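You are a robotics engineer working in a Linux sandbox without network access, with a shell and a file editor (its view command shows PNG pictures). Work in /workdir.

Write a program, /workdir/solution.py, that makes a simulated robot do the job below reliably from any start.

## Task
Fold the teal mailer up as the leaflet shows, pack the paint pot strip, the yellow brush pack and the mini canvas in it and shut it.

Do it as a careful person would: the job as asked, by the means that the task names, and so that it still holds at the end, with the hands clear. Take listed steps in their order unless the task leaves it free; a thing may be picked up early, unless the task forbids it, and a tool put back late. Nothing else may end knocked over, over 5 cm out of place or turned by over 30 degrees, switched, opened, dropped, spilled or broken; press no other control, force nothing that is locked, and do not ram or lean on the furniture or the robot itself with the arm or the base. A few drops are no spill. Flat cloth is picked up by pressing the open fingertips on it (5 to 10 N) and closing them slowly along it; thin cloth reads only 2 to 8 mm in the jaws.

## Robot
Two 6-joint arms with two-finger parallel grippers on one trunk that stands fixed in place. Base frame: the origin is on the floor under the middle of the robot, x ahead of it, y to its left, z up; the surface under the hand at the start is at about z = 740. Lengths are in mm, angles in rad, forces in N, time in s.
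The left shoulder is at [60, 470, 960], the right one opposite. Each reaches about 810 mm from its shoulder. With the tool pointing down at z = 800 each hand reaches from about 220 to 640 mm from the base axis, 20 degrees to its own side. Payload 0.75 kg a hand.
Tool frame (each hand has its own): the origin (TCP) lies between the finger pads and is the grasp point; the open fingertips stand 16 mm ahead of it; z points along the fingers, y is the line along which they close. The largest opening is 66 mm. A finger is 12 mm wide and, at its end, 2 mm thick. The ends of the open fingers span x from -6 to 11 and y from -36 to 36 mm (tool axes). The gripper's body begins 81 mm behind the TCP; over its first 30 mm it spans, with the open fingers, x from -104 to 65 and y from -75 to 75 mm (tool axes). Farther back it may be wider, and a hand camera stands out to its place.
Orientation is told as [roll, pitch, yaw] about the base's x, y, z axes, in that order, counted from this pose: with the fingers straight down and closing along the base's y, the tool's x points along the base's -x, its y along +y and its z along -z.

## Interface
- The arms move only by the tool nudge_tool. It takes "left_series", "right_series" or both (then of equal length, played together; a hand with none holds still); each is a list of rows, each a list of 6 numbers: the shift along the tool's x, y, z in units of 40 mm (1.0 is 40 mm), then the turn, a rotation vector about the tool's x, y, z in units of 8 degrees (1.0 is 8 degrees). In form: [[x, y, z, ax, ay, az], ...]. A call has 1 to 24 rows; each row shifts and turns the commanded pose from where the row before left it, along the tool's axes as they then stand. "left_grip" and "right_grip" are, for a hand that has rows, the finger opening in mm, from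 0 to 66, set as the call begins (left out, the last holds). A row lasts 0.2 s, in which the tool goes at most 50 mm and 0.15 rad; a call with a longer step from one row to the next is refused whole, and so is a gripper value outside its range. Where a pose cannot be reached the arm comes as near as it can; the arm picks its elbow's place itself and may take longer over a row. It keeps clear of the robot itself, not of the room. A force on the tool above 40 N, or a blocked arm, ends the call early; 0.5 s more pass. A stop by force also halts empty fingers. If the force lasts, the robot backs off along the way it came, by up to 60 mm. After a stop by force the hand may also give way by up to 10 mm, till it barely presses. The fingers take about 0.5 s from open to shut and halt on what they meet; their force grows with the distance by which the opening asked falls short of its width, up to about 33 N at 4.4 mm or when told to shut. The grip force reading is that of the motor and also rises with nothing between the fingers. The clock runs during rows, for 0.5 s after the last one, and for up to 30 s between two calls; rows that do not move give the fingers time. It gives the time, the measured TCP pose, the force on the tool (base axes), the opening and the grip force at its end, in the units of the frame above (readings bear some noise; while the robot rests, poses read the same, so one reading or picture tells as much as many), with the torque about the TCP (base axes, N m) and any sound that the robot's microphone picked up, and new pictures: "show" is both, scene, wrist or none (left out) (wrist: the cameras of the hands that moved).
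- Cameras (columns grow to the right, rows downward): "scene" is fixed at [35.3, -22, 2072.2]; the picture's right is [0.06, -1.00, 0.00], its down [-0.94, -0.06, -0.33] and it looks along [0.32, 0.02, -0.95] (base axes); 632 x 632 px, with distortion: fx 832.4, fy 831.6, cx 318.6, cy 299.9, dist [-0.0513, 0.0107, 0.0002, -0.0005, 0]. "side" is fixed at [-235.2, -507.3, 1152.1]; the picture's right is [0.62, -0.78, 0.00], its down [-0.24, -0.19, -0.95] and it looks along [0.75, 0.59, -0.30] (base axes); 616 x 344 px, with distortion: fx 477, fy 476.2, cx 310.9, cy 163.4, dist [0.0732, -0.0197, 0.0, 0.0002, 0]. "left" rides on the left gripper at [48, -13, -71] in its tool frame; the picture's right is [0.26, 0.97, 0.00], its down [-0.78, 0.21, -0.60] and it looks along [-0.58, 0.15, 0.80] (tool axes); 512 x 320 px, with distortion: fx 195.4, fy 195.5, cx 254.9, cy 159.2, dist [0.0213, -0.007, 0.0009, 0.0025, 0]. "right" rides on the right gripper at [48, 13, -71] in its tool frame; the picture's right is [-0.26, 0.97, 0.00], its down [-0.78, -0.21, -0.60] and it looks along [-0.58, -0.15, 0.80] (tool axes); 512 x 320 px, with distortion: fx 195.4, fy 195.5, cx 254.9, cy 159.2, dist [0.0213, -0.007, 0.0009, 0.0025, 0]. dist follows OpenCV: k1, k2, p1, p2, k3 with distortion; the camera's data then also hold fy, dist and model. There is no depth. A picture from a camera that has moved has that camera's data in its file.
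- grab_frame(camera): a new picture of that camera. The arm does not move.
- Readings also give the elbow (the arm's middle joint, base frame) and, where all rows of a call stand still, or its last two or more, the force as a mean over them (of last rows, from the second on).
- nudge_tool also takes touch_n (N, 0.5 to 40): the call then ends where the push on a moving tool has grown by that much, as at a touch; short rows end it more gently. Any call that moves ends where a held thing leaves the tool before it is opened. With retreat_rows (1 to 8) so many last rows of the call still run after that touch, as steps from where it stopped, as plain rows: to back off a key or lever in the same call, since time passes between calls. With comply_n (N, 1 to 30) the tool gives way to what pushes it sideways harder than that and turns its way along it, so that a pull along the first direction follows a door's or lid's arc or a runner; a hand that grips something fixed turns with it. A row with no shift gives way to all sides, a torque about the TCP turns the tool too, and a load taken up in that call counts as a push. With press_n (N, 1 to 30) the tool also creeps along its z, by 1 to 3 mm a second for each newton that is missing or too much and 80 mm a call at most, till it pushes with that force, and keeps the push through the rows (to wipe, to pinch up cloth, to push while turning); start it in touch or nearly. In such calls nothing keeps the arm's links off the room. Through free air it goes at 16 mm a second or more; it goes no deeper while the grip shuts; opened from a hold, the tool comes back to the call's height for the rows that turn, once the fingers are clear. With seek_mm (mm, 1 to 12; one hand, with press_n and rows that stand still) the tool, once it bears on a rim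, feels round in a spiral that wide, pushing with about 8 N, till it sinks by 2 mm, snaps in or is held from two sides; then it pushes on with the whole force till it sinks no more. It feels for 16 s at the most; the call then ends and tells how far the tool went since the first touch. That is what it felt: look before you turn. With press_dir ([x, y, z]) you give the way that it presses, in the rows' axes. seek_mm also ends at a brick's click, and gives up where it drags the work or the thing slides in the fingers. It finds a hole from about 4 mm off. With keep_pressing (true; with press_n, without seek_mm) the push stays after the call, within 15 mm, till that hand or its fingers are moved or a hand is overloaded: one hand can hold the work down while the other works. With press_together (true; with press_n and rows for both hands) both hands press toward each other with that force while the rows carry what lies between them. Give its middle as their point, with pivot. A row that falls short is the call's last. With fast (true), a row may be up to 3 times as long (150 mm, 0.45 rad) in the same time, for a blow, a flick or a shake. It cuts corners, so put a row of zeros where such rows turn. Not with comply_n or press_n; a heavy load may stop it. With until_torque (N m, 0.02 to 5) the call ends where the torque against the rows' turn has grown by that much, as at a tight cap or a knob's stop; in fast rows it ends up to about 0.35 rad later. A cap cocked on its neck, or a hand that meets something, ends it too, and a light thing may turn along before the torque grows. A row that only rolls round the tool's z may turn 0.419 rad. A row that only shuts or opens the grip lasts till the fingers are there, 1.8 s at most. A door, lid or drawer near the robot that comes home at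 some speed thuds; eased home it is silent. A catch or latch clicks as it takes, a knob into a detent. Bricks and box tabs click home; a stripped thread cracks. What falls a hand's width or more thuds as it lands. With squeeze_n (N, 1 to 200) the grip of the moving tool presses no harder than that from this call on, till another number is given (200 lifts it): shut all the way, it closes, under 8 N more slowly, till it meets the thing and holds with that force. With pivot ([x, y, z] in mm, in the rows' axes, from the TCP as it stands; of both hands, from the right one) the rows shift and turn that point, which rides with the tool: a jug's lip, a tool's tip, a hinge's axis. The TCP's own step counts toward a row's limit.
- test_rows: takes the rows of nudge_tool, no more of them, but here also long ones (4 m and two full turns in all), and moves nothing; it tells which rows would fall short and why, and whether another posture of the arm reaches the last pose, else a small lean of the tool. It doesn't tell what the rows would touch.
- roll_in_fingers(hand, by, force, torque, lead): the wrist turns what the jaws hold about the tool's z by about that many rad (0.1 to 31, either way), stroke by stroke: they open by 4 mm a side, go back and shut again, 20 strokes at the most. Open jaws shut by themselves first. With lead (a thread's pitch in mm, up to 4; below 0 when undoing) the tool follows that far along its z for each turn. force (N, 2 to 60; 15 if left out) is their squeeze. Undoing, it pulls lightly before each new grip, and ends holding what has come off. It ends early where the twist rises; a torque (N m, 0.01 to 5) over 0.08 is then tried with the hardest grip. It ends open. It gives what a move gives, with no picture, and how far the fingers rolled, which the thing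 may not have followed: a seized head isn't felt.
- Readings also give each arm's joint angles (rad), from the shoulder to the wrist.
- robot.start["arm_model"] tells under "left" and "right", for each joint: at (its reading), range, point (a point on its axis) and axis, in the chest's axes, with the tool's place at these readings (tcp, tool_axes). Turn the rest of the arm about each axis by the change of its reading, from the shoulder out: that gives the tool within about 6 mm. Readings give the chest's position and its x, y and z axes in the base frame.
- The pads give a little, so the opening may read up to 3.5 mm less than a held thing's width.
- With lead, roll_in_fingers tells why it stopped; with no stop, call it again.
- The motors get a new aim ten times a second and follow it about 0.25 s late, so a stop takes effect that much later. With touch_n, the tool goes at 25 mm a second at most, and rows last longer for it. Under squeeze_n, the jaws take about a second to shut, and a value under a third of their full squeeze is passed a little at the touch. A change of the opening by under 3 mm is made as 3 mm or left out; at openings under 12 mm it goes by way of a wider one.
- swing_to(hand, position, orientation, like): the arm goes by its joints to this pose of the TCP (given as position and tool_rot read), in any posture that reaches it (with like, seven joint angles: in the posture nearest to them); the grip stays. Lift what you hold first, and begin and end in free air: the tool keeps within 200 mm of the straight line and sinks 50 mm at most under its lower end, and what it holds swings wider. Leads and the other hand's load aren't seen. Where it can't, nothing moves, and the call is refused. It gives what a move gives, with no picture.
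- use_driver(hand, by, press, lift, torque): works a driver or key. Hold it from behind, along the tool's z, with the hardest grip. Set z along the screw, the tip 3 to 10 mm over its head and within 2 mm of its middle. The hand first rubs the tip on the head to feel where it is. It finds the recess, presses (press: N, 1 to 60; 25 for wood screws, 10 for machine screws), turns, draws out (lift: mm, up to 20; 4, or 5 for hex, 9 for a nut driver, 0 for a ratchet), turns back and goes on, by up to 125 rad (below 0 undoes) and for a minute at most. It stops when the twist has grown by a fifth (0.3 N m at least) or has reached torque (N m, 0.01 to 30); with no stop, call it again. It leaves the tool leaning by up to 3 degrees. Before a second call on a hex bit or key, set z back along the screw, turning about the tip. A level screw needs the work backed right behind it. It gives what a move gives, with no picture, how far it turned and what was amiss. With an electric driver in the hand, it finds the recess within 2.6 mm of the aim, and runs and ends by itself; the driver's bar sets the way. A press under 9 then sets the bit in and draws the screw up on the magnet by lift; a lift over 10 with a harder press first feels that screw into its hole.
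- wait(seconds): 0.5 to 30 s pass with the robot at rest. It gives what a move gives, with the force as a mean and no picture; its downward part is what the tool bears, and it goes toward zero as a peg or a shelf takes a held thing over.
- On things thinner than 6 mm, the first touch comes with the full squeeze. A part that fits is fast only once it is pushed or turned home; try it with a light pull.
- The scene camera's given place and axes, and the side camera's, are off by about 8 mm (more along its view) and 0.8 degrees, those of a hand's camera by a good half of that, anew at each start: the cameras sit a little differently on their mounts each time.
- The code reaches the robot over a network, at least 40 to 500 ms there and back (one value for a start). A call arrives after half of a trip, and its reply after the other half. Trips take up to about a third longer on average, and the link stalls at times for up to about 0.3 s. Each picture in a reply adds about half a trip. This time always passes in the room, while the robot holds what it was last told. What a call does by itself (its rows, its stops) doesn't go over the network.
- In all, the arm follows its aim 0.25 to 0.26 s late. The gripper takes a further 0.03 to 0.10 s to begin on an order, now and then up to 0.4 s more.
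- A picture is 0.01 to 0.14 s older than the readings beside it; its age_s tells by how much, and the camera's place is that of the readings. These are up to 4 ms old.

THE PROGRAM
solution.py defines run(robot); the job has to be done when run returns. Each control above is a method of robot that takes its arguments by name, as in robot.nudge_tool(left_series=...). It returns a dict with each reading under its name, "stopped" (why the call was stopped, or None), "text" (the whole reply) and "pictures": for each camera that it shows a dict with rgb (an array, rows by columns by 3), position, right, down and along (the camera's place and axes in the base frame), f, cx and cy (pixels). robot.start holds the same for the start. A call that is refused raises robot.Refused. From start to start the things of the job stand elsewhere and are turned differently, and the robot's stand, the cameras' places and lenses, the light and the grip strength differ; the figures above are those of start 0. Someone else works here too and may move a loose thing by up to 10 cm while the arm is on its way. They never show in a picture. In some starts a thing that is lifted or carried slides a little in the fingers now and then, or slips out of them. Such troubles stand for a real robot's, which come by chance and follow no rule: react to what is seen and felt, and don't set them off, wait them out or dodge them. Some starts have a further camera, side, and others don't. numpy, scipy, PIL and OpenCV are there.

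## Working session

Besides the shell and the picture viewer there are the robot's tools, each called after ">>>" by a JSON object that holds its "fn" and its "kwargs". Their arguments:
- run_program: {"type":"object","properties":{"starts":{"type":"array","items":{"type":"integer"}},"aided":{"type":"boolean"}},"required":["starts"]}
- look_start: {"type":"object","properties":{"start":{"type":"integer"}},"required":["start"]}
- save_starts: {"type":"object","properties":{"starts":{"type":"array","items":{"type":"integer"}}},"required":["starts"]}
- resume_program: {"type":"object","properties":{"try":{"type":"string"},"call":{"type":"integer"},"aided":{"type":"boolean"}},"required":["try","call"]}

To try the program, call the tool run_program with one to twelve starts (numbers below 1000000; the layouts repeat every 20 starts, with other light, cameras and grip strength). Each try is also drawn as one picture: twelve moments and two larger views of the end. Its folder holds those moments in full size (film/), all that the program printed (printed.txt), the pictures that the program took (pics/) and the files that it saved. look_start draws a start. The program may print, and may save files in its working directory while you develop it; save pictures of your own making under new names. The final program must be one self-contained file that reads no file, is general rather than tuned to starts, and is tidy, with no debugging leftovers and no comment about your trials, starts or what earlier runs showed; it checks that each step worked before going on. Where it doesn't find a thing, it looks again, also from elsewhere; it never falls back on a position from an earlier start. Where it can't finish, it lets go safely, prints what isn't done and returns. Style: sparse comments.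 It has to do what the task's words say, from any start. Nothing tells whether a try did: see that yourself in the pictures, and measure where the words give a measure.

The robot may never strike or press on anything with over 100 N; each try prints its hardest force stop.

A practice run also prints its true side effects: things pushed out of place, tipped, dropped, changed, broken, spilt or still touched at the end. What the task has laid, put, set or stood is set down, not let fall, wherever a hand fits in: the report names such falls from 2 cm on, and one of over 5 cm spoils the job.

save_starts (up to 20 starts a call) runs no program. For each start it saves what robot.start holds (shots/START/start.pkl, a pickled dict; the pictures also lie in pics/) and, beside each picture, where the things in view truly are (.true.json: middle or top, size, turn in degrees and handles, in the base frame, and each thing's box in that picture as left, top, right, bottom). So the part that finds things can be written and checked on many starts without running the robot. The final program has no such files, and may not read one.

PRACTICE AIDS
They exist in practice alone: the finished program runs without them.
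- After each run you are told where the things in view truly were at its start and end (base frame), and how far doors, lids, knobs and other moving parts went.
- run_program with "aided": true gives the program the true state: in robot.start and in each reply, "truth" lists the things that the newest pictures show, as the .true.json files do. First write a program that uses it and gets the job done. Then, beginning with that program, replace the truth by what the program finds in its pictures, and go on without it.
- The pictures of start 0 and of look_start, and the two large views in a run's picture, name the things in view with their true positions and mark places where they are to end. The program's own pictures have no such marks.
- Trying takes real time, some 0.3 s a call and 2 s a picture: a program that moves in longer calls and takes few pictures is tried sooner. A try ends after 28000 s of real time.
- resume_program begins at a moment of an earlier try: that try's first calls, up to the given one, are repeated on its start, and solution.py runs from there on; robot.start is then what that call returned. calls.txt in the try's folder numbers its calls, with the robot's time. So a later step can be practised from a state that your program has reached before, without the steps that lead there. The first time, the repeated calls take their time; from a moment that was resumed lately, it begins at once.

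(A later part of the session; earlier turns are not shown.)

```bash
cd /workdir; cat src/a_core.py src/b_vision.py
```

```text
import cv2
import numpy as np
from scipy.optimize import least_squares
from scipy.spatial.transform import Rotation

TABLE = 740.0
DOWN = np.diag([-1.0, 1.0, -1.0])
TIP = np.array([2.5, 0.0, 16.0])
UPPER, CRANK, FORE, HAND = 300.0, 59.55, 300.0, 199.7
Q_MIN = np.array([-3.0, -1.78, 0.3, -3.0, -1.8, -3.0])
Q_MAX = np.array([3.0, 1.2, 3.05, 3.0, 2.15, 3.0])
STIFFNESS = np.array([120.0, 265.0, 230.0, 100.0, 120.0, 40.0]) * 1000
SAG, SAG_AT_REST = np.array([0, -0.16, -0.15, -0.67, -0.43, 0]), np.array([0, -0.12, -0.28, 0, 0.08, 0])
FRICTION, FRICTION_PER_LOAD = np.array([0.25, 0.23, 0.4, 0.07, 0.04, 0.25]), np.array([0, 0.08, 0, 0.27, 0.3, 0])
UPRIGHT = np.array([0.7, 0.4, 1.6, 0, 0.9, 0])
CAL_SIGMA = np.r_[np.radians([2, 1.5, 1.5, 3, 3, 3]), [9.0] * 3, [7.0] * 3, np.radians([0.7] * 3)]


class Failed(Exception):
    pass


def vec(*a):
    return np.array(a, float)


def norm(v):
    return float(np.linalg.norm(v))


def unit(v):
    return np.asarray(v, float) / (norm(v) + 1e-12)


def expm(w):
    return cv2.Rodrigues(np.asarray(w, float))[0]


def logm(R):
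    return Rotation.from_matrix(R).as_rotvec()


def turn(axis, rad):
    c, s = np.cos(rad), np.sin(rad)
    if axis == 0:
        return np.array([[1, 0, 0], [0, c, -s], [0, s, c]])
    if axis == 1:
        return np.array([[c, 0, s], [0, 1, 0], [-s, 0, c]])
    return np.array([[c, -s, 0], [s, c, 0], [0, 0, 1]])


def rx(deg):
    return turn(0, np.radians(deg))


def ry(deg):
    return turn(1, np.radians(deg))


def rz(deg):
    return turn(2, np.radians(deg))


def chain(side, q):
    """TCP, tool axes, and a point and direction of each joint axis."""
    shoulder = vec(60, 470 * side, 960)
    A = turn(2, -side * q[0])
    B = A @ turn(1, q[1])
    C = B @ turn(1, q[2])
    D = C @ turn(2, -side * q[3])
    E = D @ turn(1, q[4])
    R = E @ turn(2, -side * q[5])
    elbow = shoulder + B @ vec(CRANK, 0, UPPER)
    wrist = elbow + C[:, 2] * FORE
    points = np.array([shoulder, shoulder, elbow, wrist, wrist, wrist])
    axes = np.array([-side * A[:, 2], A[:, 1], B[:, 1], -side * C[:, 2], D[:, 1], -side * E[:, 2]])
    return wrist + R[:, 2] * HAND, R, points, axes


def gravity_load(R, points, axes):
    """Torque of the links' weight about each joint, N m."""
    hand = 64 * R[:, 2]
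    fore = hand + 1.03 * (points[3] - points[2])
    upper = fore + 1.66 * (points[2] - points[1])
    return np.sum(np.cross([upper, upper, fore, hand, hand, hand], [0, 0, -0.00981]) * axes, 1)


def inverse(side, p, R, near):
    """Joint angles for a TCP pose, or None beyond reach."""
    w = p - R[:, 2] * HAND - vec(60, 470 * side, 960)
    upper, crank = np.hypot(UPPER, CRANK), np.arctan2(CRANK, UPPER)
    c = (w @ w - upper ** 2 - FORE ** 2) / (2 * upper * FORE)
    if abs(c) > 1:
        return None
    bend = np.arccos(c)
    q0 = -side * np.arctan2(w[1], w[0])
    q1 = np.arctan2(np.hypot(w[0], w[1]), w[2]) - np.arctan2(FORE * np.sin(bend), upper + FORE * c) - crank
    N = (turn(2, -side * q0) @ turn(1, q1 + bend + crank)).T @ R
    f = 1 if near[4] > 0 else -1
    q = vec(q0, q1, bend + crank, -side * np.arctan2(f * N[1, 2], f * N[0, 2]),
            f * np.arccos(np.clip(N[2, 2], -1, 1)), -side * np.arctan2(f * N[2, 1], -f * N[2, 0]))
    q[[3, 5]] = near[[3, 5]] + (q[[3, 5]] - near[[3, 5]] + np.pi) % (2 * np.pi) - np.pi
    return q


class Pose:
    """Place of the fingertips' middle, tool axes, and the force that the tips are to exert."""

    def __init__(self, p, R, force=(0, 0, 0)):
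        self.p, self.R, self.force = vec(*p), R, vec(*force)

    def shifted(self, d):
        return Pose(self.p + d, self.R, self.force)

    def pushing(self, force):
        return Pose(self.p, self.R, force)

    def toward(self, other, t):
        return Pose(self.p + (other.p - self.p) * t, self.R @ expm(logm(self.R.T @ other.R) * t),
                    self.force + (other.force - self.force) * t)


class Arm:
    """One arm, with its calibration (joint zeros, shoulder shift, camera mount) and its friction."""

    def __init__(self, name, start):
        self.name, self.side = name, 1 if name == 'left' else -1
        self.cal = np.zeros(15)
        self.lag = np.zeros((2, 6))
        self.read(start)
        p, R = chain(self.side, self.q)[:2]
        picture = start['pictures'][name]
        self.mount = R.T @ (picture['position'] - p), R.T @ camera_axes(picture)
        self.restart(self.q)

    def read(self, reply):
        self.joints = np.array(reply[self.name + '_joint angles'])
        R = Rotation.from_euler('xyz', reply[self.name + '_tool_rot']).as_matrix() @ DOWN
        coarse = np.delete(self.joints, 2)
        q = inverse(self.side, vec(*reply[self.name + '_position']), R, coarse)
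        self.q = q if q is not None and np.abs(q - coarse).max() < 0.01 else coarse
        self.width = reply[self.name + '_width']
        self.felt = vec(*reply.get(self.name + '_mean force', reply[self.name + '_contact_force']))

    def restart(self, command):
        self.command, self.aim, self.way = command, self.q, np.zeros(6)
        self.goal = self.pose()

    def pose(self, q=None, cal=None):
        cal = self.cal if cal is None else cal
        p, R = chain(self.side, (self.q if q is None else q) + cal[:6])[:2]
        return Pose(p + cal[6:9] + R @ TIP, R)

    def solve(self, pose, near=None):
        near = self.q if near is None else near
        q = inverse(self.side, pose.p - pose.R @ TIP - self.cal[6:9], pose.R, near + self.cal[:6])
        if q is None or np.any(q - self.cal[:6] < Q_MIN) or np.any(q - self.cal[:6] > Q_MAX):
            return None
        return q - self.cal[:6]

    def route(self, *poses):
        """Straight legs for the tips, on which the hand turns as the joints would have it."""
        path, last = [], self.goal
        for pose in poses:
            a, b = self.solve(last, UPRIGHT), self.solve(pose, UPRIGHT)
            if a is None or b is None:
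                raise Failed('a pose is out of the %s arm\'s reach' % self.name)
            n = int(np.abs(b - a)[3:].max() / 0.3) + 1
            path += [Pose(last.p + (pose.p - last.p) * k / n, self.pose(a + (b - a) * k / n).R)
                     for k in range(1, n)] + [pose]
            last = pose
        return path

    def camera_pose(self, q, cal=None):
        cal = self.cal if cal is None else cal
        tool = self.pose(q, cal)
        return tool.p + tool.R @ (self.mount[0] + cal[9:12] - TIP), tool.R @ expm(cal[12:]) @ self.mount[1]

    def joints_of(self, picture):
        R = camera_axes(picture) @ self.mount[1].T
        q = inverse(self.side, picture['position'] - R @ self.mount[0], R, self.q)
        return self.q if q is None else q

    def row_to(self, pose, near):
        """The row that leads to a pose, with the joints' friction and give allowed for."""
        q = self.solve(pose, near)
        if q is None:
            raise Failed('a pose is out of the %s arm\'s reach' % self.name)
        p, R, points, axes = chain(self.side, q)
        aim = q + np.cross(axes, p + R @ TIP - points) @ pose.force / STIFFNESS
        moved = np.abs(aim - self.aim) > 4e-4
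        self.way = np.where(moved, np.sign(aim - self.aim), self.way)
        self.aim = np.where(moved, aim, self.aim)
        load = gravity_load(R, points, axes)
        lag = SAG * load + SAG_AT_REST + self.way * (FRICTION + FRICTION_PER_LOAD * np.abs(load))
        command = aim + np.radians(lag) + np.where(self.way > 0, self.lag[1], self.lag[0]) * np.abs(self.way)
        p0, R0 = chain(self.side, self.command)[:2]
        p1, R1 = chain(self.side, command)[:2]
        self.command = command
        return q, np.r_[R0.T @ (p1 - p0) / 40, logm(R0.T @ R1) / np.radians(8)].tolist()

    def learn(self):
        """After a free move: what is left of the error is friction."""
        error = np.clip(self.aim - self.q, -0.006, 0.006)
        for k, way in enumerate((-1, 1)):
            self.lag[k] = np.clip(self.lag[k] + error * np.where(self.way == way, 0.35, 0.15), -0.025, 0.025)
        self.aim = np.where(error * self.way < -2e-3, self.q, self.aim)


def camera_axes(picture):
    u, _, vt = np.linalg.svd(np.array([picture['right'], picture['down'], picture['along']]).T)
    return u @ vt


class Rig:
    """Moves both arms along paths that are given in true space."""

    def __init__(self, robot):
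        self.robot = robot
        self.left, self.right = Arm('left', robot.start), Arm('right', robot.start)
        self.arms = self.left, self.right
        self.heard = ''

    def call(self, name, **args):
        reply = getattr(self.robot, name)(**args)
        if 'left_position' in reply:
            for arm in self.arms:
                arm.read(reply)
        self.heard += ' '.join(line for line in reply['text'].splitlines() if 'sound' in line.lower())
        return reply

    def swing(self, arm, pose):
        """Sets the command outright, so that it is known exactly."""
        q = arm.q if pose is None else arm.solve(pose)
        p, R = chain(arm.side, q)[:2]
        self.call('swing_to', hand=arm.name, position=p.tolist(), like=np.insert(q, 2, 0).tolist(),
                  orientation=Rotation.from_matrix(R @ DOWN).as_euler('xyz').tolist())
        arm.restart(q)

    def move(self, paths, step=25.0, grip=None, free=False, hold=1, **args):
        """Plays the paths (lists of poses) together. Returns the last reply."""
        paths = {arm: [arm.goal] + (path if isinstance(path, list) else [path]) for arm, path in paths.items()}
        poses = {arm: [] for arm in paths}
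        for k in range(1, max(map(len, paths.values()))):
            legs = {arm: (path[min(k - 1, len(path) - 1)], path[min(k, len(path) - 1)]) for arm, path in paths.items()}
            n = int(np.ceil(max(max(1, norm(b.p - a.p) / step, norm(b.force - a.force) / 5,
                                    norm(logm(a.R.T @ b.R)) / min(0.1, step * 0.012)) for a, b in legs.values())))
            for arm, (a, b) in legs.items():
                poses[arm] += [a.toward(b, (i + 1) / n) for i in range(n)]
        for arm in paths:
            q = arm.q
            for pose in poses[arm]:
                q = arm.solve(pose, q)
                if q is None:
                    raise Failed('a pose is out of the %s arm\'s reach' % arm.name)
            poses[arm] += poses[arm][-1:] * hold
        for arm, opening in (grip or {}).items():
            args[arm.name + '_grip'] = float(opening)
        show = args.pop('show', None)
        total = len(poses[arm])
        for first in range(0, total, 24):
            rows = {}
            for arm in paths:
                q, rows[arm.name + '_series'] = arm.q, []
                for arm.goal in poses[arm][first:first + 24]:
                    q, row = arm.row_to(arm.goal, q)
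                    rows[arm.name + '_series'].append(row)
            if show and first + 24 >= total:
                rows['show'] = show
            reply = self.call('nudge_tool', **rows, **args)
            if reply['stopped']:
                for arm in paths:
                    arm.restart(arm.q)
                return reply
        for arm in paths:
            if free is True or free is arm:
                arm.learn()
        return reply

    def reach(self, paths, tolerance=1.6, **args):
        """A move through free air that is corrected until the tips are in place."""
        reply = self.move(paths, free=True, **args)
        for _ in range(3):
            off = {arm: arm.goal for arm in paths if norm(arm.goal.p - arm.pose().p) > tolerance}
            if not off or reply['stopped']:
                break
            reply = self.move(off, free=True)
        return reply


CARD = 2.7
HALF_OUTLINE = [(-110, 0), (-113, 7), (-120, 10), (-120, 101), (-117.8, 102), (-116, 133), (-102, 157), (-67, 157),
                (-61.5, 155), (-61.5, 163), (-58, 164), (-55, 226.7), (55, 226.7), (58, 164), (61.5, 163),
                (61.5, 155), (67, 157), (102, 157), (116, 133), (118, 102), (122, 95), (125, 100), (129, 107.5),
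                (136, 117), (148, 127.5), (172, 141.5), (216, 141.5), (233, 94), (240.5, 93), (241, 88), (274, 88),
                (283, 85.5), (289.5, 79), (292, 70), (292, 0)]
OUTLINE = np.array(HALF_OUTLINE + [(u, -v) for u, v in HALF_OUTLINE[-2:0:-1]], float)

SIDES = {1: 'left', -1: 'right'}


class Panel:
    """A panel of the flat blank: u runs from the front wall to the lid, v to the left."""

    def __init__(self, parent, hinge, outward, outline):
        self.parent, self.outline = parent, np.array(outline, float)
        self.hinge, self.outward = vec(*hinge, CARD / 2), vec(*outward, 0)


def make_panels():
    whole = lambda half: half + [(u, -v) for u, v in half[::-1] if v]
    panels = {
        'base': Panel(None, (0, 0), (0, 0), whole([(-61.5, 103.2), (61.5, 103.2)])),
        'front wall': Panel('base', (-61.5, 0), (-1, 0),
                            whole([(-110, 0), (-113, 7), (-120, 10), (-120, 100), (-61.5, 100)])),
        'back wall': Panel('base', (61.5, 0), (1, 0), whole([(61.5, 100), (120.4, 100)])),
        'lid': Panel('back wall', (120.4, 0), (1, 0), whole([(120.4, 92), (240.2, 92)])),
        'tuck flap': Panel('lid', (240.2, 0), (1, 0), whole([(240.2, 88), (274, 88), (283, 85.5), (289.5, 79),
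                                                             (292, 70)]))}
    ear = [(64, 100), (67, 157), (102, 157), (116, 133), (118, 100)]
    wing = [(123, 92), (125, 100), (129, 107.5), (136, 117), (148, 127.5), (172, 141.5), (216, 141.5), (233, 92)]
    for s, side in SIDES.items():
        for name, parent, hinge, outline in (
                ('front ear', 'front wall', 100, [(-u, v) for u, v in ear]),
                ('back ear', 'back wall', 100, ear),
                ('outer wall', 'base', 103.2, [(-61.5, 103.2), (-61.5, 162.4), (61.5, 162.4), (61.5, 103.2)]),
                ('wall top', side + ' outer wall', 162.4, [(-60, 162.4), (-58, 169.1), (58, 169.1), (60, 162.4)]),
                ('inner wall', side + ' wall top', 169.1, [(-58, 169.1), (-55, 226.7), (55, 226.7), (58, 169.1)]),
                ('lid wing', 'lid', 92, wing)):
            panels[side + ' ' + name] = Panel(parent, (0, s * hinge), (0, s), [(u, s * v) for u, v in outline])
    return panels


PANELS = make_panels()


def folded(angles):
    """For each panel the turn and shift that take it from the flat blank to its folded place."""
    frames = {'base': (np.eye(3), np.zeros(3))}
    for name, panel in PANELS.items():
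        if panel.parent:
            R, t = frames[panel.parent]
            E = turn(1, -panel.outward[0] * np.radians(angles.get(name, 0))) if panel.outward[0] else \
                turn(0, panel.outward[1] * np.radians(angles.get(name, 0)))
            frames[name] = R @ E, t + R @ (panel.hinge - E @ panel.hinge)
    return frames


class View:
    """A picture with the best known pose of its camera."""

    def __init__(self, picture, place, axes):
        self.lens = {k: picture[k] for k in ('f', 'cx', 'cy')}
        self.lens.update(fy=picture.get('fy', picture['f']), dist=picture.get('dist', np.zeros(5)))
        self.c, self.R = place, axes
        self.rgb = cv2.GaussianBlur(picture['rgb'].astype(np.float32), (0, 0), 0.7)
        red, green = self.rgb[..., 0], self.rgb[..., 1]
        self.teal = (green - red) / (green + red + 20)
        self.light = self.rgb.mean(2)

    def project(self, points, nudge=None):
        c, R = (self.c, self.R) if nudge is None else (self.c + nudge[:3], expm(nudge[3:]) @ self.R)
        X = (points - c) @ R
        depth = np.maximum(X[..., 2], 1)
        x, y = X[..., 0] / depth, X[..., 1] / depth
        k1, k2, p1, p2, k3 = self.lens['dist']
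        r2 = np.minimum(x * x + y * y, 3.2)
        g = 1 + r2 * (k1 + r2 * (k2 + r2 * k3))
        return np.stack([self.lens['f'] * (x * g + 2 * p1 * x * y + p2 * (r2 + 2 * x * x)) + self.lens['cx'],
                         self.lens['fy'] * (y * g + p1 * (r2 + 2 * y * y) + 2 * p2 * x * y) + self.lens['cy']], -1)

    def depth(self, points):
        return (points - self.c) @ self.R[:, 2]

    def nudge(self, d):
        self.c, self.R = self.c + d[:3], expm(d[3:]) @ self.R

    def from_above(self, image, middle, half, res, z):
        """The image as it lies on the level z: rows run along x, columns along y."""
        ticks = np.arange(-half, half + 1e-6, res)
        x, y = np.meshgrid(middle[0] + ticks, middle[1] + ticks, indexing='ij')
        points = np.stack([x, y, np.full_like(x, z)], -1)
        pixels = np.where(self.depth(points)[..., None] > 20, self.project(points), -9)
        return sample(image, pixels)


def sample(image, pixels):
    pixels = pixels.astype(np.float32)
    return cv2.remap(image, pixels[..., 0], pixels[..., 1], cv2.INTER_LINEAR, borderValue=(np.nan,) * 4)


def along_polygon(corners, spacing):
    """Points on a polygon's sides, and the sides' directions."""
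    points, ways = [], []
    for a, b in zip(corners, np.roll(corners, -1, 0)):
        n = int(norm(b - a) / spacing)
        points += [a + (b - a) * (i + 0.5) / n for i in range(n)]
        ways += [unit(b - a)] * n
    return np.array(points), np.array(ways)


def on_table(place, points):
    """From the mailer's frame (x, y, yaw in degrees) to the base frame."""
    return vec(place[0], place[1], TABLE) + points @ rz(place[2]).T


def search_blank(view, middle, half, yaws):
    """Coarse place of the flat blank, by matching its shape."""
    res = 5.0
    teal = view.from_above(view.teal, middle, half, res, TABLE + CARD)
    light = view.from_above(view.light, middle, half, res, TABLE + CARD)
    card = teal > 0.15
    if card.sum() < 500:
        return None
    score = np.float32(card - 0.5 * ((teal < -0.03) & (light > 1.4 * np.median(light[card]))))
    pad, best = 66, (0, None)
    score = np.pad(score, pad)
    for yaw in yaws:
        shape = np.zeros((2 * pad + 1,) * 2, np.uint8)
        corners = OUTLINE @ rz(yaw)[:2, :2].T / res + pad
        cv2.fillPoly(shape, [np.round(corners[:, ::-1] * 16).astype(np.int32)], 1, shift=4)
        match = cv2.matchTemplate(score, shape.astype(np.float32), cv2.TM_CCORR)
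        i, j = np.unravel_index(match.argmax(), match.shape)
        if match[i, j] > best[0]:
            best = match[i, j], vec(middle[0] - half + i * res, middle[1] - half + j * res, yaw)
    return best[1] if best[0] > 0.6 * card.sum() else None


def outline_edges(view, points, ways, outward, radius):
    """Where teal ends and something lighter begins, looked for across each model edge."""
    at = view.project(points)
    t = view.project(points + ways) - at
    normal = np.c_[-t[:, 1], t[:, 0]] / (np.linalg.norm(t, axis=1)[:, None] + 1e-9)
    normal *= np.sign(np.sum(normal * (view.project(points + outward) - at), 1))[:, None]
    d = np.arange(-radius - 3, radius + 3.01, 0.5)
    lines = at[:, None] + normal[:, None] * d[None, :, None]
    teal, light = sample(view.teal, lines), sample(view.light, lines)
    fall = teal[:, 4:-8] - teal[:, 8:-4]
    ok = (teal[:, :-12] > 0.15) & (teal[:, 12:] < 0) & (light[:, 12:] > 0.8 * light[:, :-12]) & np.isfinite(fall)
    score = np.where(ok, fall, 0) * (1 - 0.3 * (d[6:-6] / radius) ** 2)
    k, i = score.argmax(1), np.arange(len(at))
    good = (score[i, k] > 0.08) & (view.depth(points) > 20) & (k > 0) & (k < score.shape[1] - 1)
    k = np.clip(k, 1, score.shape[1] - 2)
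    a, b, c = score[i, k - 1], score[i, k], score[i, k + 1]
    offset = d[6:-6][k] + 0.25 * np.clip((c - a) / (2 * b - a - c + 1e-9), -1, 1)
    return good, at + normal * offset[:, None], normal


def fit_camera_to_blank(view, place, radii=(16, 11, 7, 4, 3, 3)):
    """Moves the view's camera till the blank's outline fits. Returns the fit's information matrix."""
    flat, ways = along_polygon(OUTLINE, 4)
    points = on_table(place, np.c_[flat, np.full(len(flat), CARD)])
    ways = np.c_[ways, np.zeros(len(ways))] @ rz(place[2]).T
    outward = np.cross([0, 0, 1.0], ways)
    scale = vec(1, 1, 1, 0.005, 0.005, 0.005)
    for radius in radii:
        good, target, normal = outline_edges(view, points, ways, outward, radius)
        if good.sum() < 50:
            return None
        damping = 0.3 if radius > 8 else 0.02
        fit = least_squares(lambda x: np.r_[np.sum((view.project(points[good], x * scale) - target[good])
                                                   * normal[good], 1), x * damping],
                            np.zeros(6), loss='cauchy', f_scale=max(0.5, radius / 5))
        view.nudge(fit.x * scale)
    if np.median(np.abs(fit.fun[:-6])) > 0.5:
        return None
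    J = fit.jac / scale
    return J.T @ J


def sight_blank(view, place, half=450, spread=9):
    """The camera's pose in the blank's frame and the weight of that measurement, or None."""
    found = search_blank(view, place, half, place[2] + np.arange(-spread, spread + 1, 3))
    if found is None:
        return None
    c, R = view.c, view.R
    information = fit_camera_to_blank(view, found)
    if information is None:
        return None
    rays = (on_table(found, np.array([[0, 0, 0], [0, 99, 0], [0, -99, 0]])) - view.c) @ view.R @ R.T
    middle, a, b = c + rays * (TABLE - c[2]) / rays[:, 2:]
    seen = vec(middle[0], middle[1], np.degrees(np.arctan2(b[0] - a[0], a[1] - b[1])))
    M = rz(found[2])
    frame = np.kron(np.eye(2), M)
    floor = np.diag(np.r_[[0.7] * 3, np.radians([0.2] * 3)] ** 2)
    covariance = frame.T @ np.linalg.inv(information) @ frame * 4 + floor
    return (M.T @ (view.c - vec(found[0], found[1], TABLE)), M.T @ view.R,
            np.linalg.inv(np.linalg.cholesky(covariance)), seen)


def sight_error(sight, c, R, place):
    M = rz(place[2])
    return sight[2] @ np.r_[M.T @ (c - vec(place[0], place[1], TABLE)) - sight[0], logm(M.T @ R @ sight[1].T)]
```

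```bash
cd /workdir; cat src/c_job.py src/dbg.py dev/x10.py dev/x11.py dev/mk dev/dry.py
```

```text
def tool(lean_u=0, lean_v=0, spin=0):
    """Tool axes: the hand leans toward +u and +v by these angles, and is spun about its fingers."""
    lean = vec(-lean_v, lean_u, 0)
    return expm(np.radians(lean)) @ rz(spin) @ DOWN


class Job(Rig):
    def __init__(self, robot):
        super().__init__(robot)
        self.scene_fix = np.zeros(6)
        self.place = None

    def view_of(self, name, picture):
        if name == 'scene':
            view = View(picture, picture['position'], camera_axes(picture))
            view.nudge(self.scene_fix)
            return view
        arm = self.left if name == 'left' else self.right
        q = arm.joints_of(picture)
        view = View(picture, *arm.camera_pose(q))
        view.q = q
        return view

    def look(self, name):
        return self.view_of(name, self.call('grab_frame', camera=name)['pictures'][name])

    def at(self, p, R, force=(0, 0, 0)):
        """A pose that is given in the mailer's frame."""
        M = rz(self.place[2])
        return Pose(on_table(self.place, vec(*p)), M @ R, M @ vec(*force))

    def parked(self, arm):
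        return Pose((130, 190 * arm.side, 1000), tool(spin=-70 * arm.side))

    def calibrate(self):
        """Finds both arms' errors, the scene camera's and the blank's place from views of the blank."""
        stations = [(330, 170, 940, 0, 10, -20), (400, 130, 860, -20, 0, 20), (330, 150, 830, 10, 45, -70),
                    (430, 170, 850, 0, 20, -125), (340, 120, 820, 0, 0, -60), (340, 130, 820, -20, 0, 15),
                    (400, 140, 840, 15, 50, -20), (330, 130, 850, 20, 15, -100)]
        for _ in range(3):
            before = self.sight_from_scene()
            self.place = before[1][3]
            sights = []
            for x, y, z, lean_u, lean_v, spin in stations:
                poses = {arm: Pose((x, y * arm.side, z), tool(lean_u, lean_v * arm.side, spin * arm.side))
                         for arm in self.arms}
                pictures = self.move(poses, step=35, free=True, hold=2, show='wrist')['pictures']
                for arm in self.arms:
                    view = self.view_of(arm.name, pictures[arm.name])
                    sight = sight_blank(view, self.place + vec(0, 0, 0))
                    if sight is not None:
                        sights.append((arm, view.q, sight))
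                self.solve_calibration(before, sights)
            self.move({arm: [arm.goal.shifted((0, 40 * arm.side, 100)), self.parked(arm)] for arm in self.arms},
                      step=35, free=True)
            after = self.sight_from_scene()
            self.sights = sights
            if norm(after[1][3] - before[1][3]) < 9 and min(sum(s[0] is arm for s in sights) for arm in self.arms) > 4:
                return
        raise Failed('the hand cameras could not be matched to the blank')

    def sight_from_scene(self):
        for _ in range(3):
            picture = self.call('grab_frame', camera='scene')['pictures']['scene']
            sight = sight_blank(self.view_of('scene', picture), vec(320, 0, 0), half=500, spread=66)
            if sight is not None:
                return (picture['position'], camera_axes(picture)), sight
        raise Failed('no flat mailer in sight')

    def solve_calibration(self, scene, sights):
        sigma = np.r_[CAL_SIGMA, CAL_SIGMA, [10.0] * 3, np.radians([0.8] * 3), 100, 100, 20]
        mean = np.r_[np.zeros(36), self.place]
        (c, R), scene_sight = scene

        def errors(z):
            x = mean + z * sigma
            cal = {self.left: x[:15], self.right: x[15:30]}
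            out = [sight_error(sight, *arm.camera_pose(q, cal[arm]), x[36:]) for arm, q, sight in sights]
            out = [e / (1 + e @ e / 40) ** 0.25 for e in out]
            return np.concatenate([z, sight_error(scene_sight, c + x[30:33], expm(x[33:36]) @ R, x[36:])] + out)

        now = np.r_[self.left.cal, self.right.cal, self.scene_fix, self.place]
        fit = least_squares(errors, (now - mean) / sigma, method='lm', xtol=1e-4, ftol=1e-4)
        x = mean + fit.x * sigma
        self.left.cal, self.right.cal, self.scene_fix, self.place = x[:15], x[15:30], x[30:36], x[36:]
        self.misfit = np.linalg.norm(fit.fun[39:].reshape(-1, 6), axis=1)
        for arm in self.arms:
            arm.goal = arm.pose(arm.aim)


import pickle, time, base64, zlib, traceback
np.set_printoptions(precision=1, suppress=True, linewidth=220)
REF = {'teal mailer': (0, 0), 'back wall': (91.1, 0), 'front wall': (-90.9, 0), 'lid': (180.4, 0), 'tuck flap': (266, 0)}
for _n, _s in (('left', 1), ('right', -1)):
    REF.update({_n + ' back ear': (89.7, _s * 127.3), _n + ' front ear': (-89.7, _s * 127.3), _n + ' inner wall': (0, _s * 198.35), _n + ' outer wall': (0, _s * 133), _n + ' wall top': (0, _s * 165.8), _n + ' lid wing': (181.7, _s * 113.8)})


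class Dbg(Job):
    def __init__(s, robot):
        s.n = 0; s.T = {}; s.fresh = set(); s.log = []; s.lines = []; s.pics = []; s.npic = 0; s.fix = None; s.verbose = True
        super().__init__(robot)
        s.note(robot.start)

    def note(s, r):
        for t in r.get('truth', []): s.T[t['name'].replace('teal mailer ', '')] = t
        s.fresh = {t['name'].replace('teal mailer ', '') for t in r.get('truth', [])}

    def call(s, name, **args):
        h = s.heard
        r = super().call(name, **args); s.n += 1; s.note(r); s.reply = r
        if r['stopped']: s.say('STOP', r['stopped'], '|', r['text'].split('t: ')[0][:200].replace('\n', ' '))
        if s.heard != h: s.say('SOUND', s.heard[len(h):])
        s.log.append(dict(n=s.n, name=name, t=r.get('t'), **{a.name: dict(q=a.q, aim=a.aim, cmd=a.command, way=a.way, felt=a.felt, mom=r.get(a.name + '_moment'), w=a.width, goal=(a.goal.p, a.goal.R, a.goal.force), cal=a.cal) for a in s.arms}, truth=r.get('truth'), pictures=r.get('pictures') or None, scene_fix=s.scene_fix, place=s.place))
        return r

    def say(s, *a):
        line = '%d ' % s.n + ' '.join(str(x) for x in a); s.lines.append(line)
        if s.verbose: print(line)

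    def true_place(s):
        if s.fix is None or all(abs(s.T[n].get('now', 0)) < 1 for n in s.fresh):
            names = [n for n in s.fresh if n in REF]
            a = np.array([complex(*REF[n]) for n in names]); b = np.array([complex(*s.T[n]['centre'][:2]) for n in names])
            r = np.sum((b - b.mean()) * np.conj(a - a.mean())); r /= abs(r); o = b.mean() - r * a.mean()
            p = vec(o.real, o.imag, np.degrees(np.angle(r)))
        else:
            m = s.T['teal mailer']; p = vec(*m['centre'][:2], (m['yaw'] + 270) % 360 - 180)
        if s.fix is None:
            dy = s.place[2] - p[2]; s.fix = vec(*(s.place[:2] - rz(dy)[:2, :2] @ p[:2]), dy)
        return vec(*(rz(s.fix[2])[:2, :2] @ p[:2] + s.fix[:2]), p[2] + s.fix[2])

    def angles(s):
        if not s.T: return ''
        ab = lambda n: ''.join(w[0] for w in n.split()) if ' ' in n else n
        m = s.T['teal mailer']; d = s.true_place() - s.place
        return 'box %s t%s z%d ' % (np.r_[rz(-s.place[2])[:2, :2] @ d[:2], d[2]], m['tilt'], m['centre'][2] - 741) + ' '.join('%s=%.0f' % (ab(n), s.T[n]['now']) for n in sorted(s.fresh) if abs(s.T[n].get('now', 0)) > 0.5 and n not in getattr(s, 'mute', ()))

    def rep(s, tag, *arms):
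        M = rz(s.place[2]); o = tag + ' '
        for a in arms:
            p = a.pose().p
            o += '%s %s e%s F%s w%.0f | ' % (a.name[0].upper(), M.T @ (p - vec(*s.place[:2], TABLE)), M.T @ (p - a.goal.p), np.round(M.T @ a.felt).astype(int), a.width)
        s.say(o + s.angles())

    def snap(s, *cams):
        fr = set()
        for c in cams:
            s.call('grab_frame', camera=c); fr |= s.fresh
        s.fresh = fr
        s.say('snap', s.angles())

    def save(s):
        pickle.dump(s.log, open('log.pkl', 'wb')); open('lines.txt', 'w').write('\n'.join(s.lines) + '\n')

    def checkpoint(s, tag):
        skip = ('robot', 'log', 'lines', 'pics', 'left', 'right', 'arms', 'reply', 'sights')
        plain = lambda a: {k: ((v.p, v.R, v.force) if isinstance(v, Pose) else v) for k, v in a.__dict__.items()}
        d = dict(job={k: v for k, v in s.__dict__.items() if k not in skip}, left=plain(s.left), right=plain(s.right))
        open('state_%s.txt' % tag, 'w').write('STATE = %r\n' % base64.b64encode(zlib.compress(pickle.dumps(d))).decode())
        s.say('checkpoint', tag)

    @classmethod
    def restore(cls, robot, state):
        d = pickle.loads(zlib.decompress(base64.b64decode(state)))
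        s = cls.__new__(cls); s.__dict__.update(d['job']); s.robot = robot; s.log = []; s.lines = []
        for h in ('left', 'right'):
            a = Arm.__new__(Arm); a.__dict__.update(d[h]); a.goal = Pose(*a.goal); setattr(s, h, a)
        s.arms = s.left, s.right
        return s


STATE = None
def run(robot):
    j = Dbg.restore(robot, STATE) if STATE else Dbg(robot)
    try:
        experiment(j)
    except Exception:
        j.say(traceback.format_exc()[-700:])
    j.save()
def experiment(j):
    L, R = j.arms
    hold(j, R, 165, -50, T(R, -15, 25, -20), 20)
    peel(j, L, (180, 92, 1.35), (0, 1), 49.5, [0, 15, 35, 55, 78])
    def grip(t, w, r=22):
        M, o = folded({'back wall': t, 'left lid wing': w})['left lid wing']
        return M @ vec(168, 92 + r, 1.35) + o, M @ rz(-10) @ T(L, 0, 90, 180)
    j.reach({L: L.route(L.goal.shifted((0, 0, 40)), j.at(*grip(0, 41, 110))) + [j.at(*grip(0, 41, 58))]}, grip={L: 26})
    j.reach({L: j.at(*grip(0, 41))}, step=8); j.rep('round', L)
    j.move({L: L.goal}, grip={L: 0}, hold=4); j.rep('pinch', L)
    unhold(j, R)
    j.place = j.true_place()
    hold(j, R, -15, 20, T(R, -20, 15, -90), 21)
    j.checkpoint('wing')
    def path(t, N=0):
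        p, M = grip(t, np.interp(t, [0, 30, 60, 90, 120, 150, 165], [41, 36, 20, 0, -20, -28, -30]))
        return p, M, -vec(cs(t)[0], 0, cs(t)[1]) * np.interp(t, [0, 60, 98, 120, 160], [0, 2, 13, 9, 0])
    f = sweep(j, L, path, [0, 15, 30, 45, 60, 80, 98], f=2, tag='back', show='wrist')
    j.checkpoint('98')
    unhold(j, R, 10); j.rep('let go', L)
    j.move({R: [R.goal.shifted((-40, -80, 40)), j.at((-80, -240, 170), T(R, -10, 15, -90))]}, free=True); j.snap('scene')
    sweep(j, L, path, [98, 115, 130, 145, 160], f=f, f0=f, tag='back', show='wrist', fmax=16)
    j.snap('scene')
    sweep(j, L, lambda t: path(t)[:2] + (UP * -4,), [160, 135, 110, 86], f=0, tag='back', fmax=0, show='wrist')
    j.move({L: L.goal.pushing((0, 0, 0))}, grip={L: 60}, hold=3); j.rep('open', L)
    j.move({L: L.goal.shifted((0, 70, 30))}, step=10); j.snap('scene', 'left')
    j.checkpoint('back')
def experiment(j):
    L, R = j.arms
    slide(j, (408, 15, 0), -25, 0)
    j.mute = ('lid', 'left back ear', 'right back ear', 'left lid wing', 'tuck flap', 'left wall top', 'right wall top')
    j.move({L: L.route(j.at((-100, 60, 130), T(L, -5, 5, -90))), R: R.route(j.at((-10, -170, 100), T(R, 0, 25, 0)))}, free=True)
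    hold(j, R, 25, -126, T(R, 0, 28, 0), 19, via=50)
    peel(j, L, (-61.5, -82, 1.35), (-1, 0), 58.5, [0, 10, 25, 42, 60], spin=-90, f=3, F=16)
    V = -72
    Rr = T(L, -13, 20, -90); off = Rr[:, 1] * np.sign(Rr[0, 1]) * 18
    def path(t):
        rad = vec(-cs(t)[0], 0, cs(t)[1]); nrm = vec(cs(t)[1], 0, cs(t)[0])
        p = vec(-61.5, V, 1.35) + off - 1.35 * nrm
        p = p + (rad * 58.5 + vec(.26, 0, -.97) * 13 if t < 75 else rad * 45.5)
        return p, Rr, -rad * np.interp(t, [15, 28, 60, 90, 150], [0, 7, 6, 3, 3])
    p = path(25)[0]
    j.reach({L: [j.at(p + vec(-14, 0, 12), Rr), j.at(p + vec(-8, 0, 0), Rr)]}, step=10); j.rep('scoop', L)
    sweep(j, L, path, [25, 40, 57, 75, 95, 115, 135, 150], f=4, tag='front', show='wrist')
    j.snap('scene')
    sweep(j, L, lambda t: path(t)[:2] + (UP * 0,), [150, 110, 75], f=0, tag='front', fmax=0, show='wrist')
    j.move({L: [L.goal.shifted((-10, 0, 5)), L.goal.shifted((-15, 20, 70))]}, step=10)
    unhold(j, R); j.snap('scene', 'left', 'right')
    j.checkpoint('front')
#!/bin/bash
cd /workdir; cat src/[a-c]_*.py $(ls src/[d-h]_*.py 2>/dev/null) src/dbg.py dev/prim.py dev/$1.py $2 > solution.py; python3 -c "import ast;ast.parse(open('/workdir/solution.py').read())"
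import sys
exec(open('/workdir/solution.py').read()); exec(open('/workdir/dev/hand.py').read())
class Rb: pass
class Dry(Dbg):
    """Kinematic dry run: prints the tightest clearances and wrist angles of each move."""
    def __init__(s,place):
        rb=Rb(); rb.start=pickle.load(open('/workdir/shots/16/start.pkl','rb')); super().__init__(rb)
        s.place=vec(*place); s.fold={}; s.trace={a:[] for a in s.arms}; s.verbose=False; s.limit=12; s.T=dict(Dry.T)
        for a in s.arms:
            def rt(pose,near,a=a,f=a.row_to):
                q,row=f(pose,near); s.trace[a].append((pose,q)); return q,row
            a.row_to=rt
    def calibrate(s):
        for a in s.arms: s.swing(a,s.parked(a))
    def true_place(s): return s.place
    def checkpoint(s,t): pass
    def swing(s,a,pose): a.q=a.solve(pose) if pose else a.q; a.restart(a.q)
    def rep(s,tag,*a): pass
    def snap(s,*a): pass
    def call(s,name,**k):
        s.n+=1
        if name=='nudge_tool':
            line=[f for f in traceback.extract_stack() if f.name not in('call','move','reach')][-1]
            worst={};msg=''
            w0={a:a.width for a in s.arms}
            for a in s.arms: a.width=k.get(a.name+'_grip',a.width)
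            N=max(map(len,s.trace.values()))
            for i in sorted(set(range(N-1,-1,-3))):
                for n,d in clearances({a:s.trace[a][i][0] if s.trace[a] else a.goal for a in s.arms},{a:a.width for a in s.arms}).items():
                    if not (n[2]=='f' and n.endswith('table') and d>-2): worst[n]=min(d,worst.get(n,1e9))
            for a in s.arms:
                if s.trace[a]:
                    Q=np.degrees([a.q]+[q for p,q in s.trace[a]]); a.q=s.trace[a][-1][1]
                    if np.abs(Q[:,4]).min()<15 or np.abs(np.diff(Q,axis=0)).max()>14 or Q[:,2].min()<32 or np.abs(Q[:,[3,5]]).max()>160: msg+=' %s J5min %.0f jump %.0f elbow %.0f J46 %.0f'%(a.name,np.abs(Q[:,4]).min(),np.abs(np.diff(Q,axis=0)).max(),Q[:,2].min(),np.abs(Q[:,[3,5]]).max())
                s.trace[a]=[]
            bad=sorted((d,n) for n,d in worst.items() if d<s.limit)[:3]
            if bad or msg: print(s.n,line.name,line.lineno,' '.join('%s %.0f'%(n,d) for d,n in bad),msg)
        return {'stopped':None,'text':'','pictures':{}}
Dry.T={k:dict(now=75) for k in ("front wall","back wall")}
if __name__=='__main__':
    for pl in eval(sys.argv[1]) if len(sys.argv)>1 else [(350,-20,-3)]:
        j=Dry(pl)
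        try: experiment(j); print('done',pl,j.n)
        except Failed as e: print(j.n,e,[(f.name,f.lineno) for f in traceback.extract_tb(e.__traceback__)][1:])
```

>>> {"fn": "resume_program", "kwargs": {"try": "030_start16", "call": 165, "aided": true}}

```text
start 16: the program ran to its end; ended at 457 s after 57 calls; force stops 0; side effects: none; picture: runs/031_start16/film.png
truly, at the start (base frame, mm): teal mailer middle [350.0, -20.0, 741.0], turned -93.0 degrees; paint pot strip middle [442.0, 382.0, 749.0], turned 10.0 degrees; teal mailer inside top [354.0, -20.0, 743.0], turned -93.0 degrees; yellow brush pack middle [593.0, -249.0, 748.0], turned 50.0 degrees; mini canvas middle [454.0, -358.0, 748.0], turned 92.0 degrees; teal mailer left wall top middle [360.0, 146.0, 741.0], turned to 0.0 degrees (shut 90.0, open 0.0); teal mailer left inner wall middle [362.0, 178.0, 741.0], turned to 0.0 degrees (shut 90.0, open 0.0); teal mailer left outer wall middle [358.0, 113.0, 741.0], turned to 0.0 degrees (shut 90.0, open 0.0); teal mailer left back ear middle [447.0, 102.0, 741.0], turned to 0.0 degrees (shut 90.0, open 0.0); teal mailer left front ear middle [268.0, 112.0, 741.0], turned to -0.0 degrees (shut 90.0, open 0.0); teal mailer left lid wing middle [538.0, 83.0, 741.0], turned to 0.0 degrees (shut 90.0, open 0.0); teal mailer back wall middle [441.0, -25.0, 741.0], turned to -0.0 degrees (shut 90.0, open 0.0); teal mailer right wall top middle [341.0, -185.0, 741.0], turned to 0.0 degrees (shut 90.0, open 0.0); teal mailer right inner wall middle [339.0, -218.0, 741.0], turned to 0.0 degrees (shut 90.0, open 0.0); teal mailer right outer wall middle [343.0, -153.0, 741.0], turned to 0.0 degrees (shut 90.0, open 0.0); teal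 mailer right back ear middle [433.0, -152.0, 741.0], turned to 0.0 degrees (shut 90.0, open 0.0)
truly, at the end (base frame, mm): teal mailer middle [419.0, 15.0, 741.0], turned -90.0 degrees; paint pot strip middle [442.0, 382.0, 749.0], turned 10.0 degrees; teal mailer inside top [423.0, 15.0, 743.0], turned -90.0 degrees; yellow brush pack middle [593.0, -249.0, 748.0], turned 50.0 degrees; mini canvas middle [454.0, -358.0, 748.0], turned 92.0 degrees; teal mailer right inner wall middle [418.0, -183.0, 742.0], turned to -0.0 degrees (shut 90.0, open 0.0); teal mailer right wall top middle [418.0, -151.0, 742.0], turned to 0.7 degrees (shut 90.0, open 0.0); teal mailer right back ear middle [465.0, -94.0, 777.0], turned to 71.6 degrees (shut 90.0, open 0.0); teal mailer right lid wing middle [515.0, -100.0, 856.0], turned to 1.1 degrees (shut 90.0, open 0.0); teal mailer right outer wall middle [418.0, -118.0, 742.0], turned to 0.0 degrees (shut 90.0, open 0.0); teal mailer left front ear middle [373.0, 121.0, 777.0], turned to 77.4 degrees (shut 90.0, open 0.0); teal mailer right front ear middle [372.0, -89.0, 777.0], turned to 80.5 degrees (shut 90.0, open 0.0); teal mailer lid middle [515.0, 14.0, 855.0], turned to 5.1 degrees (shut 90.0, open 0.0); teal mailer front wall middle [347.0, 15.0, 769.0], turned to 69.7 degrees (shut 90.0, open 0.0); teal mailer left back ear middle [465.0, 118.0, 777.0], turned to 82.1 degrees (shut 90.0, open 0.0); teal mailer left lid wing middle [515.0, 128.0, 857.0], turned to 2.7 degrees (shut 90.0, open 0.0)
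truly, parts that move: teal mailer left wall top turns from 90 (shut) to 0 (open) degrees: 0 at the start, 0 to 0.8 on the way, 0.7 at the end; teal mailer left inner wall turns from 90 (shut) to 0 (open) degrees: 0 at the start, 0 to 0 on the way, -0 at the end; teal mailer left outer wall turns from 90 (shut) to 0 (open) degrees: 0 at the start, -0.1 to 0 on the way, 0 at the end; teal mailer left back ear turns from 90 (shut) to 0 (open) degrees: 0 at the start, -4.3 to 138 on the way, 82.1 at the end; teal mailer left front ear turns from 90 (shut) to 0 (open) degrees: -0 at the start, -10.5 to 149.1 on the way, 77.4 at the end; teal mailer left lid wing turns from 90 (shut) to 0 (open) degrees: 0 at the start, 0 to 2.8 on the way, 2.7 at the end; teal mailer back wall turns from 90 (shut) to 0 (open) degrees: -0 at the start, -0 to 82.8 on the way, 70.4 at the end; teal mailer right wall top turns from 90 (shut) to 0 (open) degrees: 0 at the start, 0 to 0.8 on the way, 0.7 at the end
4 L [ 36.5 123.7  38.4] e[ 1.5 -0.   2.2] F[-2  1  2] w0 | box [ 5.  -0.9 -2. ] t0 z0 bw=66 fw=71 lbe=82 lfe=78 rbe=-4 rfe=-2
189 off box [ 5.  -0.9 -2. ] t0 z0 bw=66 fw=71 lbe=82 rbe=-4 rfe=-2
198 hold L [-12.4  46.4   6.8] e[ 0.1 -0.1 -0.1] F[ 2 -3 22] w0 | box [ 5.  -0.9 -2. ] t0 z0 bw=66 fw=71 lbe=82 lfe=77 rfe=-2
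201 right front ear 20 f 2.0 lag -1.2 R [ -59.8 -142.2   28.6] e[0.9 0.2 1.1] F[-4 -2  3] w0 | box [ 5.  -0.9 -2. ] t0 z0 bw=66 fw=83 lbe=82 lfe=77 rbe=-4 rfe=19
202 right front ear 60 f 1.5 lag 1.4 R [ -37.9 -127.9   34.3] e[-0.8 -0.9 -1.3] F[-3 -3  1] w0 | box [ 5.  -0.9 -2. ] t0 z0 bw=66 fw=82 lbe=82 lfe=77 rbe=-4 rfe=51
203 right front ear 100 f 2.1 lag 0.3 R [-29.2 -97.9  38.2] e[-0.8 -0.4 -0.3] F[-4 -3  2] w0 | box [ 5.  -0.9 -2. ] t0 z0 bw=66 fw=76 lbe=82 lfe=77 rbe=-4 rfe=100
204 right front ear 130 f 2.2 lag -1.6 R [-36.6 -74.6  35.6] e[-1.1  1.1 -0.5] F[-2 -3  3] w0 | box [ 5.  -0.9 -2. ] t0 z0 bw=66 fw=71 lbe=82 lfe=77 rbe=-4 rfe=134
205 right front ear 150 f 1.6 lag -2.2 R [-47.4 -62.9  31.4] e[-1.2  1.7 -1. ] F[2 0 2] w0 | box [ 5.  -0.9 -2. ] t0 z0 bw=66 fw=71 lbe=82 lfe=77 rbe=-4 rfe=155
206 back 65 f 0.0 lag -0.9 R [ -34.9 -122.9   37.3] e[0.1 0.8 1. ] F[ 3  3 -4] w0 | box [ 5.  -0.9 -2. ] t0 z0 bw=66 fw=70 lbe=82 lfe=77 rbe=-4 rfe=81
207 off box [ 5.  -0.9 -2. ] t0 z0 bw=66 fw=70 lbe=82 lfe=77 rbe=-4 rfe=81
211 right back ear 20 f 2.0 lag -2.8 R [  60.8 -139.2   27.7] e[-2.3  3.3  0.3] F[ 6  1 -3] w0 | box [ 5.  -0.9 -2. ] t0 z0 bw=83 fw=70 lbe=82 lfe=77 rbe=21 rfe=81
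212 right back ear 60 f 0.9 lag -0.2 R [  40.8 -126.2   37.4] e[0.8 0.8 0.1] F[ 4  0 -4] w0 | box [ 5.  -0.9 -2. ] t0 z0 bw=83 fw=70 lbe=82 lfe=77 rbe=55 rfe=80
213 right back ear 100 f 0.8 lag -2.3 R [ 28.7 -95.   39.2] e[-2.9  2.5 -1.9] F[-4 -3  3] w0 | box [ 5.  -0.9 -2. ] t0 z0 bw=74 fw=70 lbe=82 lfe=77 rbe=106 rfe=80
214 right back ear 130 f 0.0 lag 3.0 R [ 40.4 -81.7  32.8] e[ 1.8 -6.2 -5.2] F[-5 -6  2] w0 | box [ 6.   0.1 -2. ] t0 z0 bw=69 fw=70 lbe=82 lfe=77 rbe=126 rfe=80
215 right back ear 150 f 1.2 lag -1.0 R [ 54.5 -73.3  28. ] e[ 5.5 -8.9 -5.5] F[-6 -8  2] w0 | box [10.   2.2  1. ] t0 z0 bw=66 fw=70 lbe=82 lfe=77 rbe=138 rfe=80
216 back 65 f 0.0 lag -0.4 R [  36.7 -123.6   36. ] e[-1.3  0.3 -2.3] F[0 1 1] w0 | box [10.   2.2  1. ] t0 z0 bw=70 fw=70 lbe=82 lfe=77 rbe=72 rfe=80 rlw=1
217 off box [10.   2.2  1. ] t0 z0 bw=70 fw=70 lbe=82 lfe=77 rbe=72 rlw=1
222 snap box [10.   2.2  1. ] t0 z0 fw=70 lbe=82 lfe=77 rbe=72 rfe=80 rlw=1
222 checkpoint ears
```

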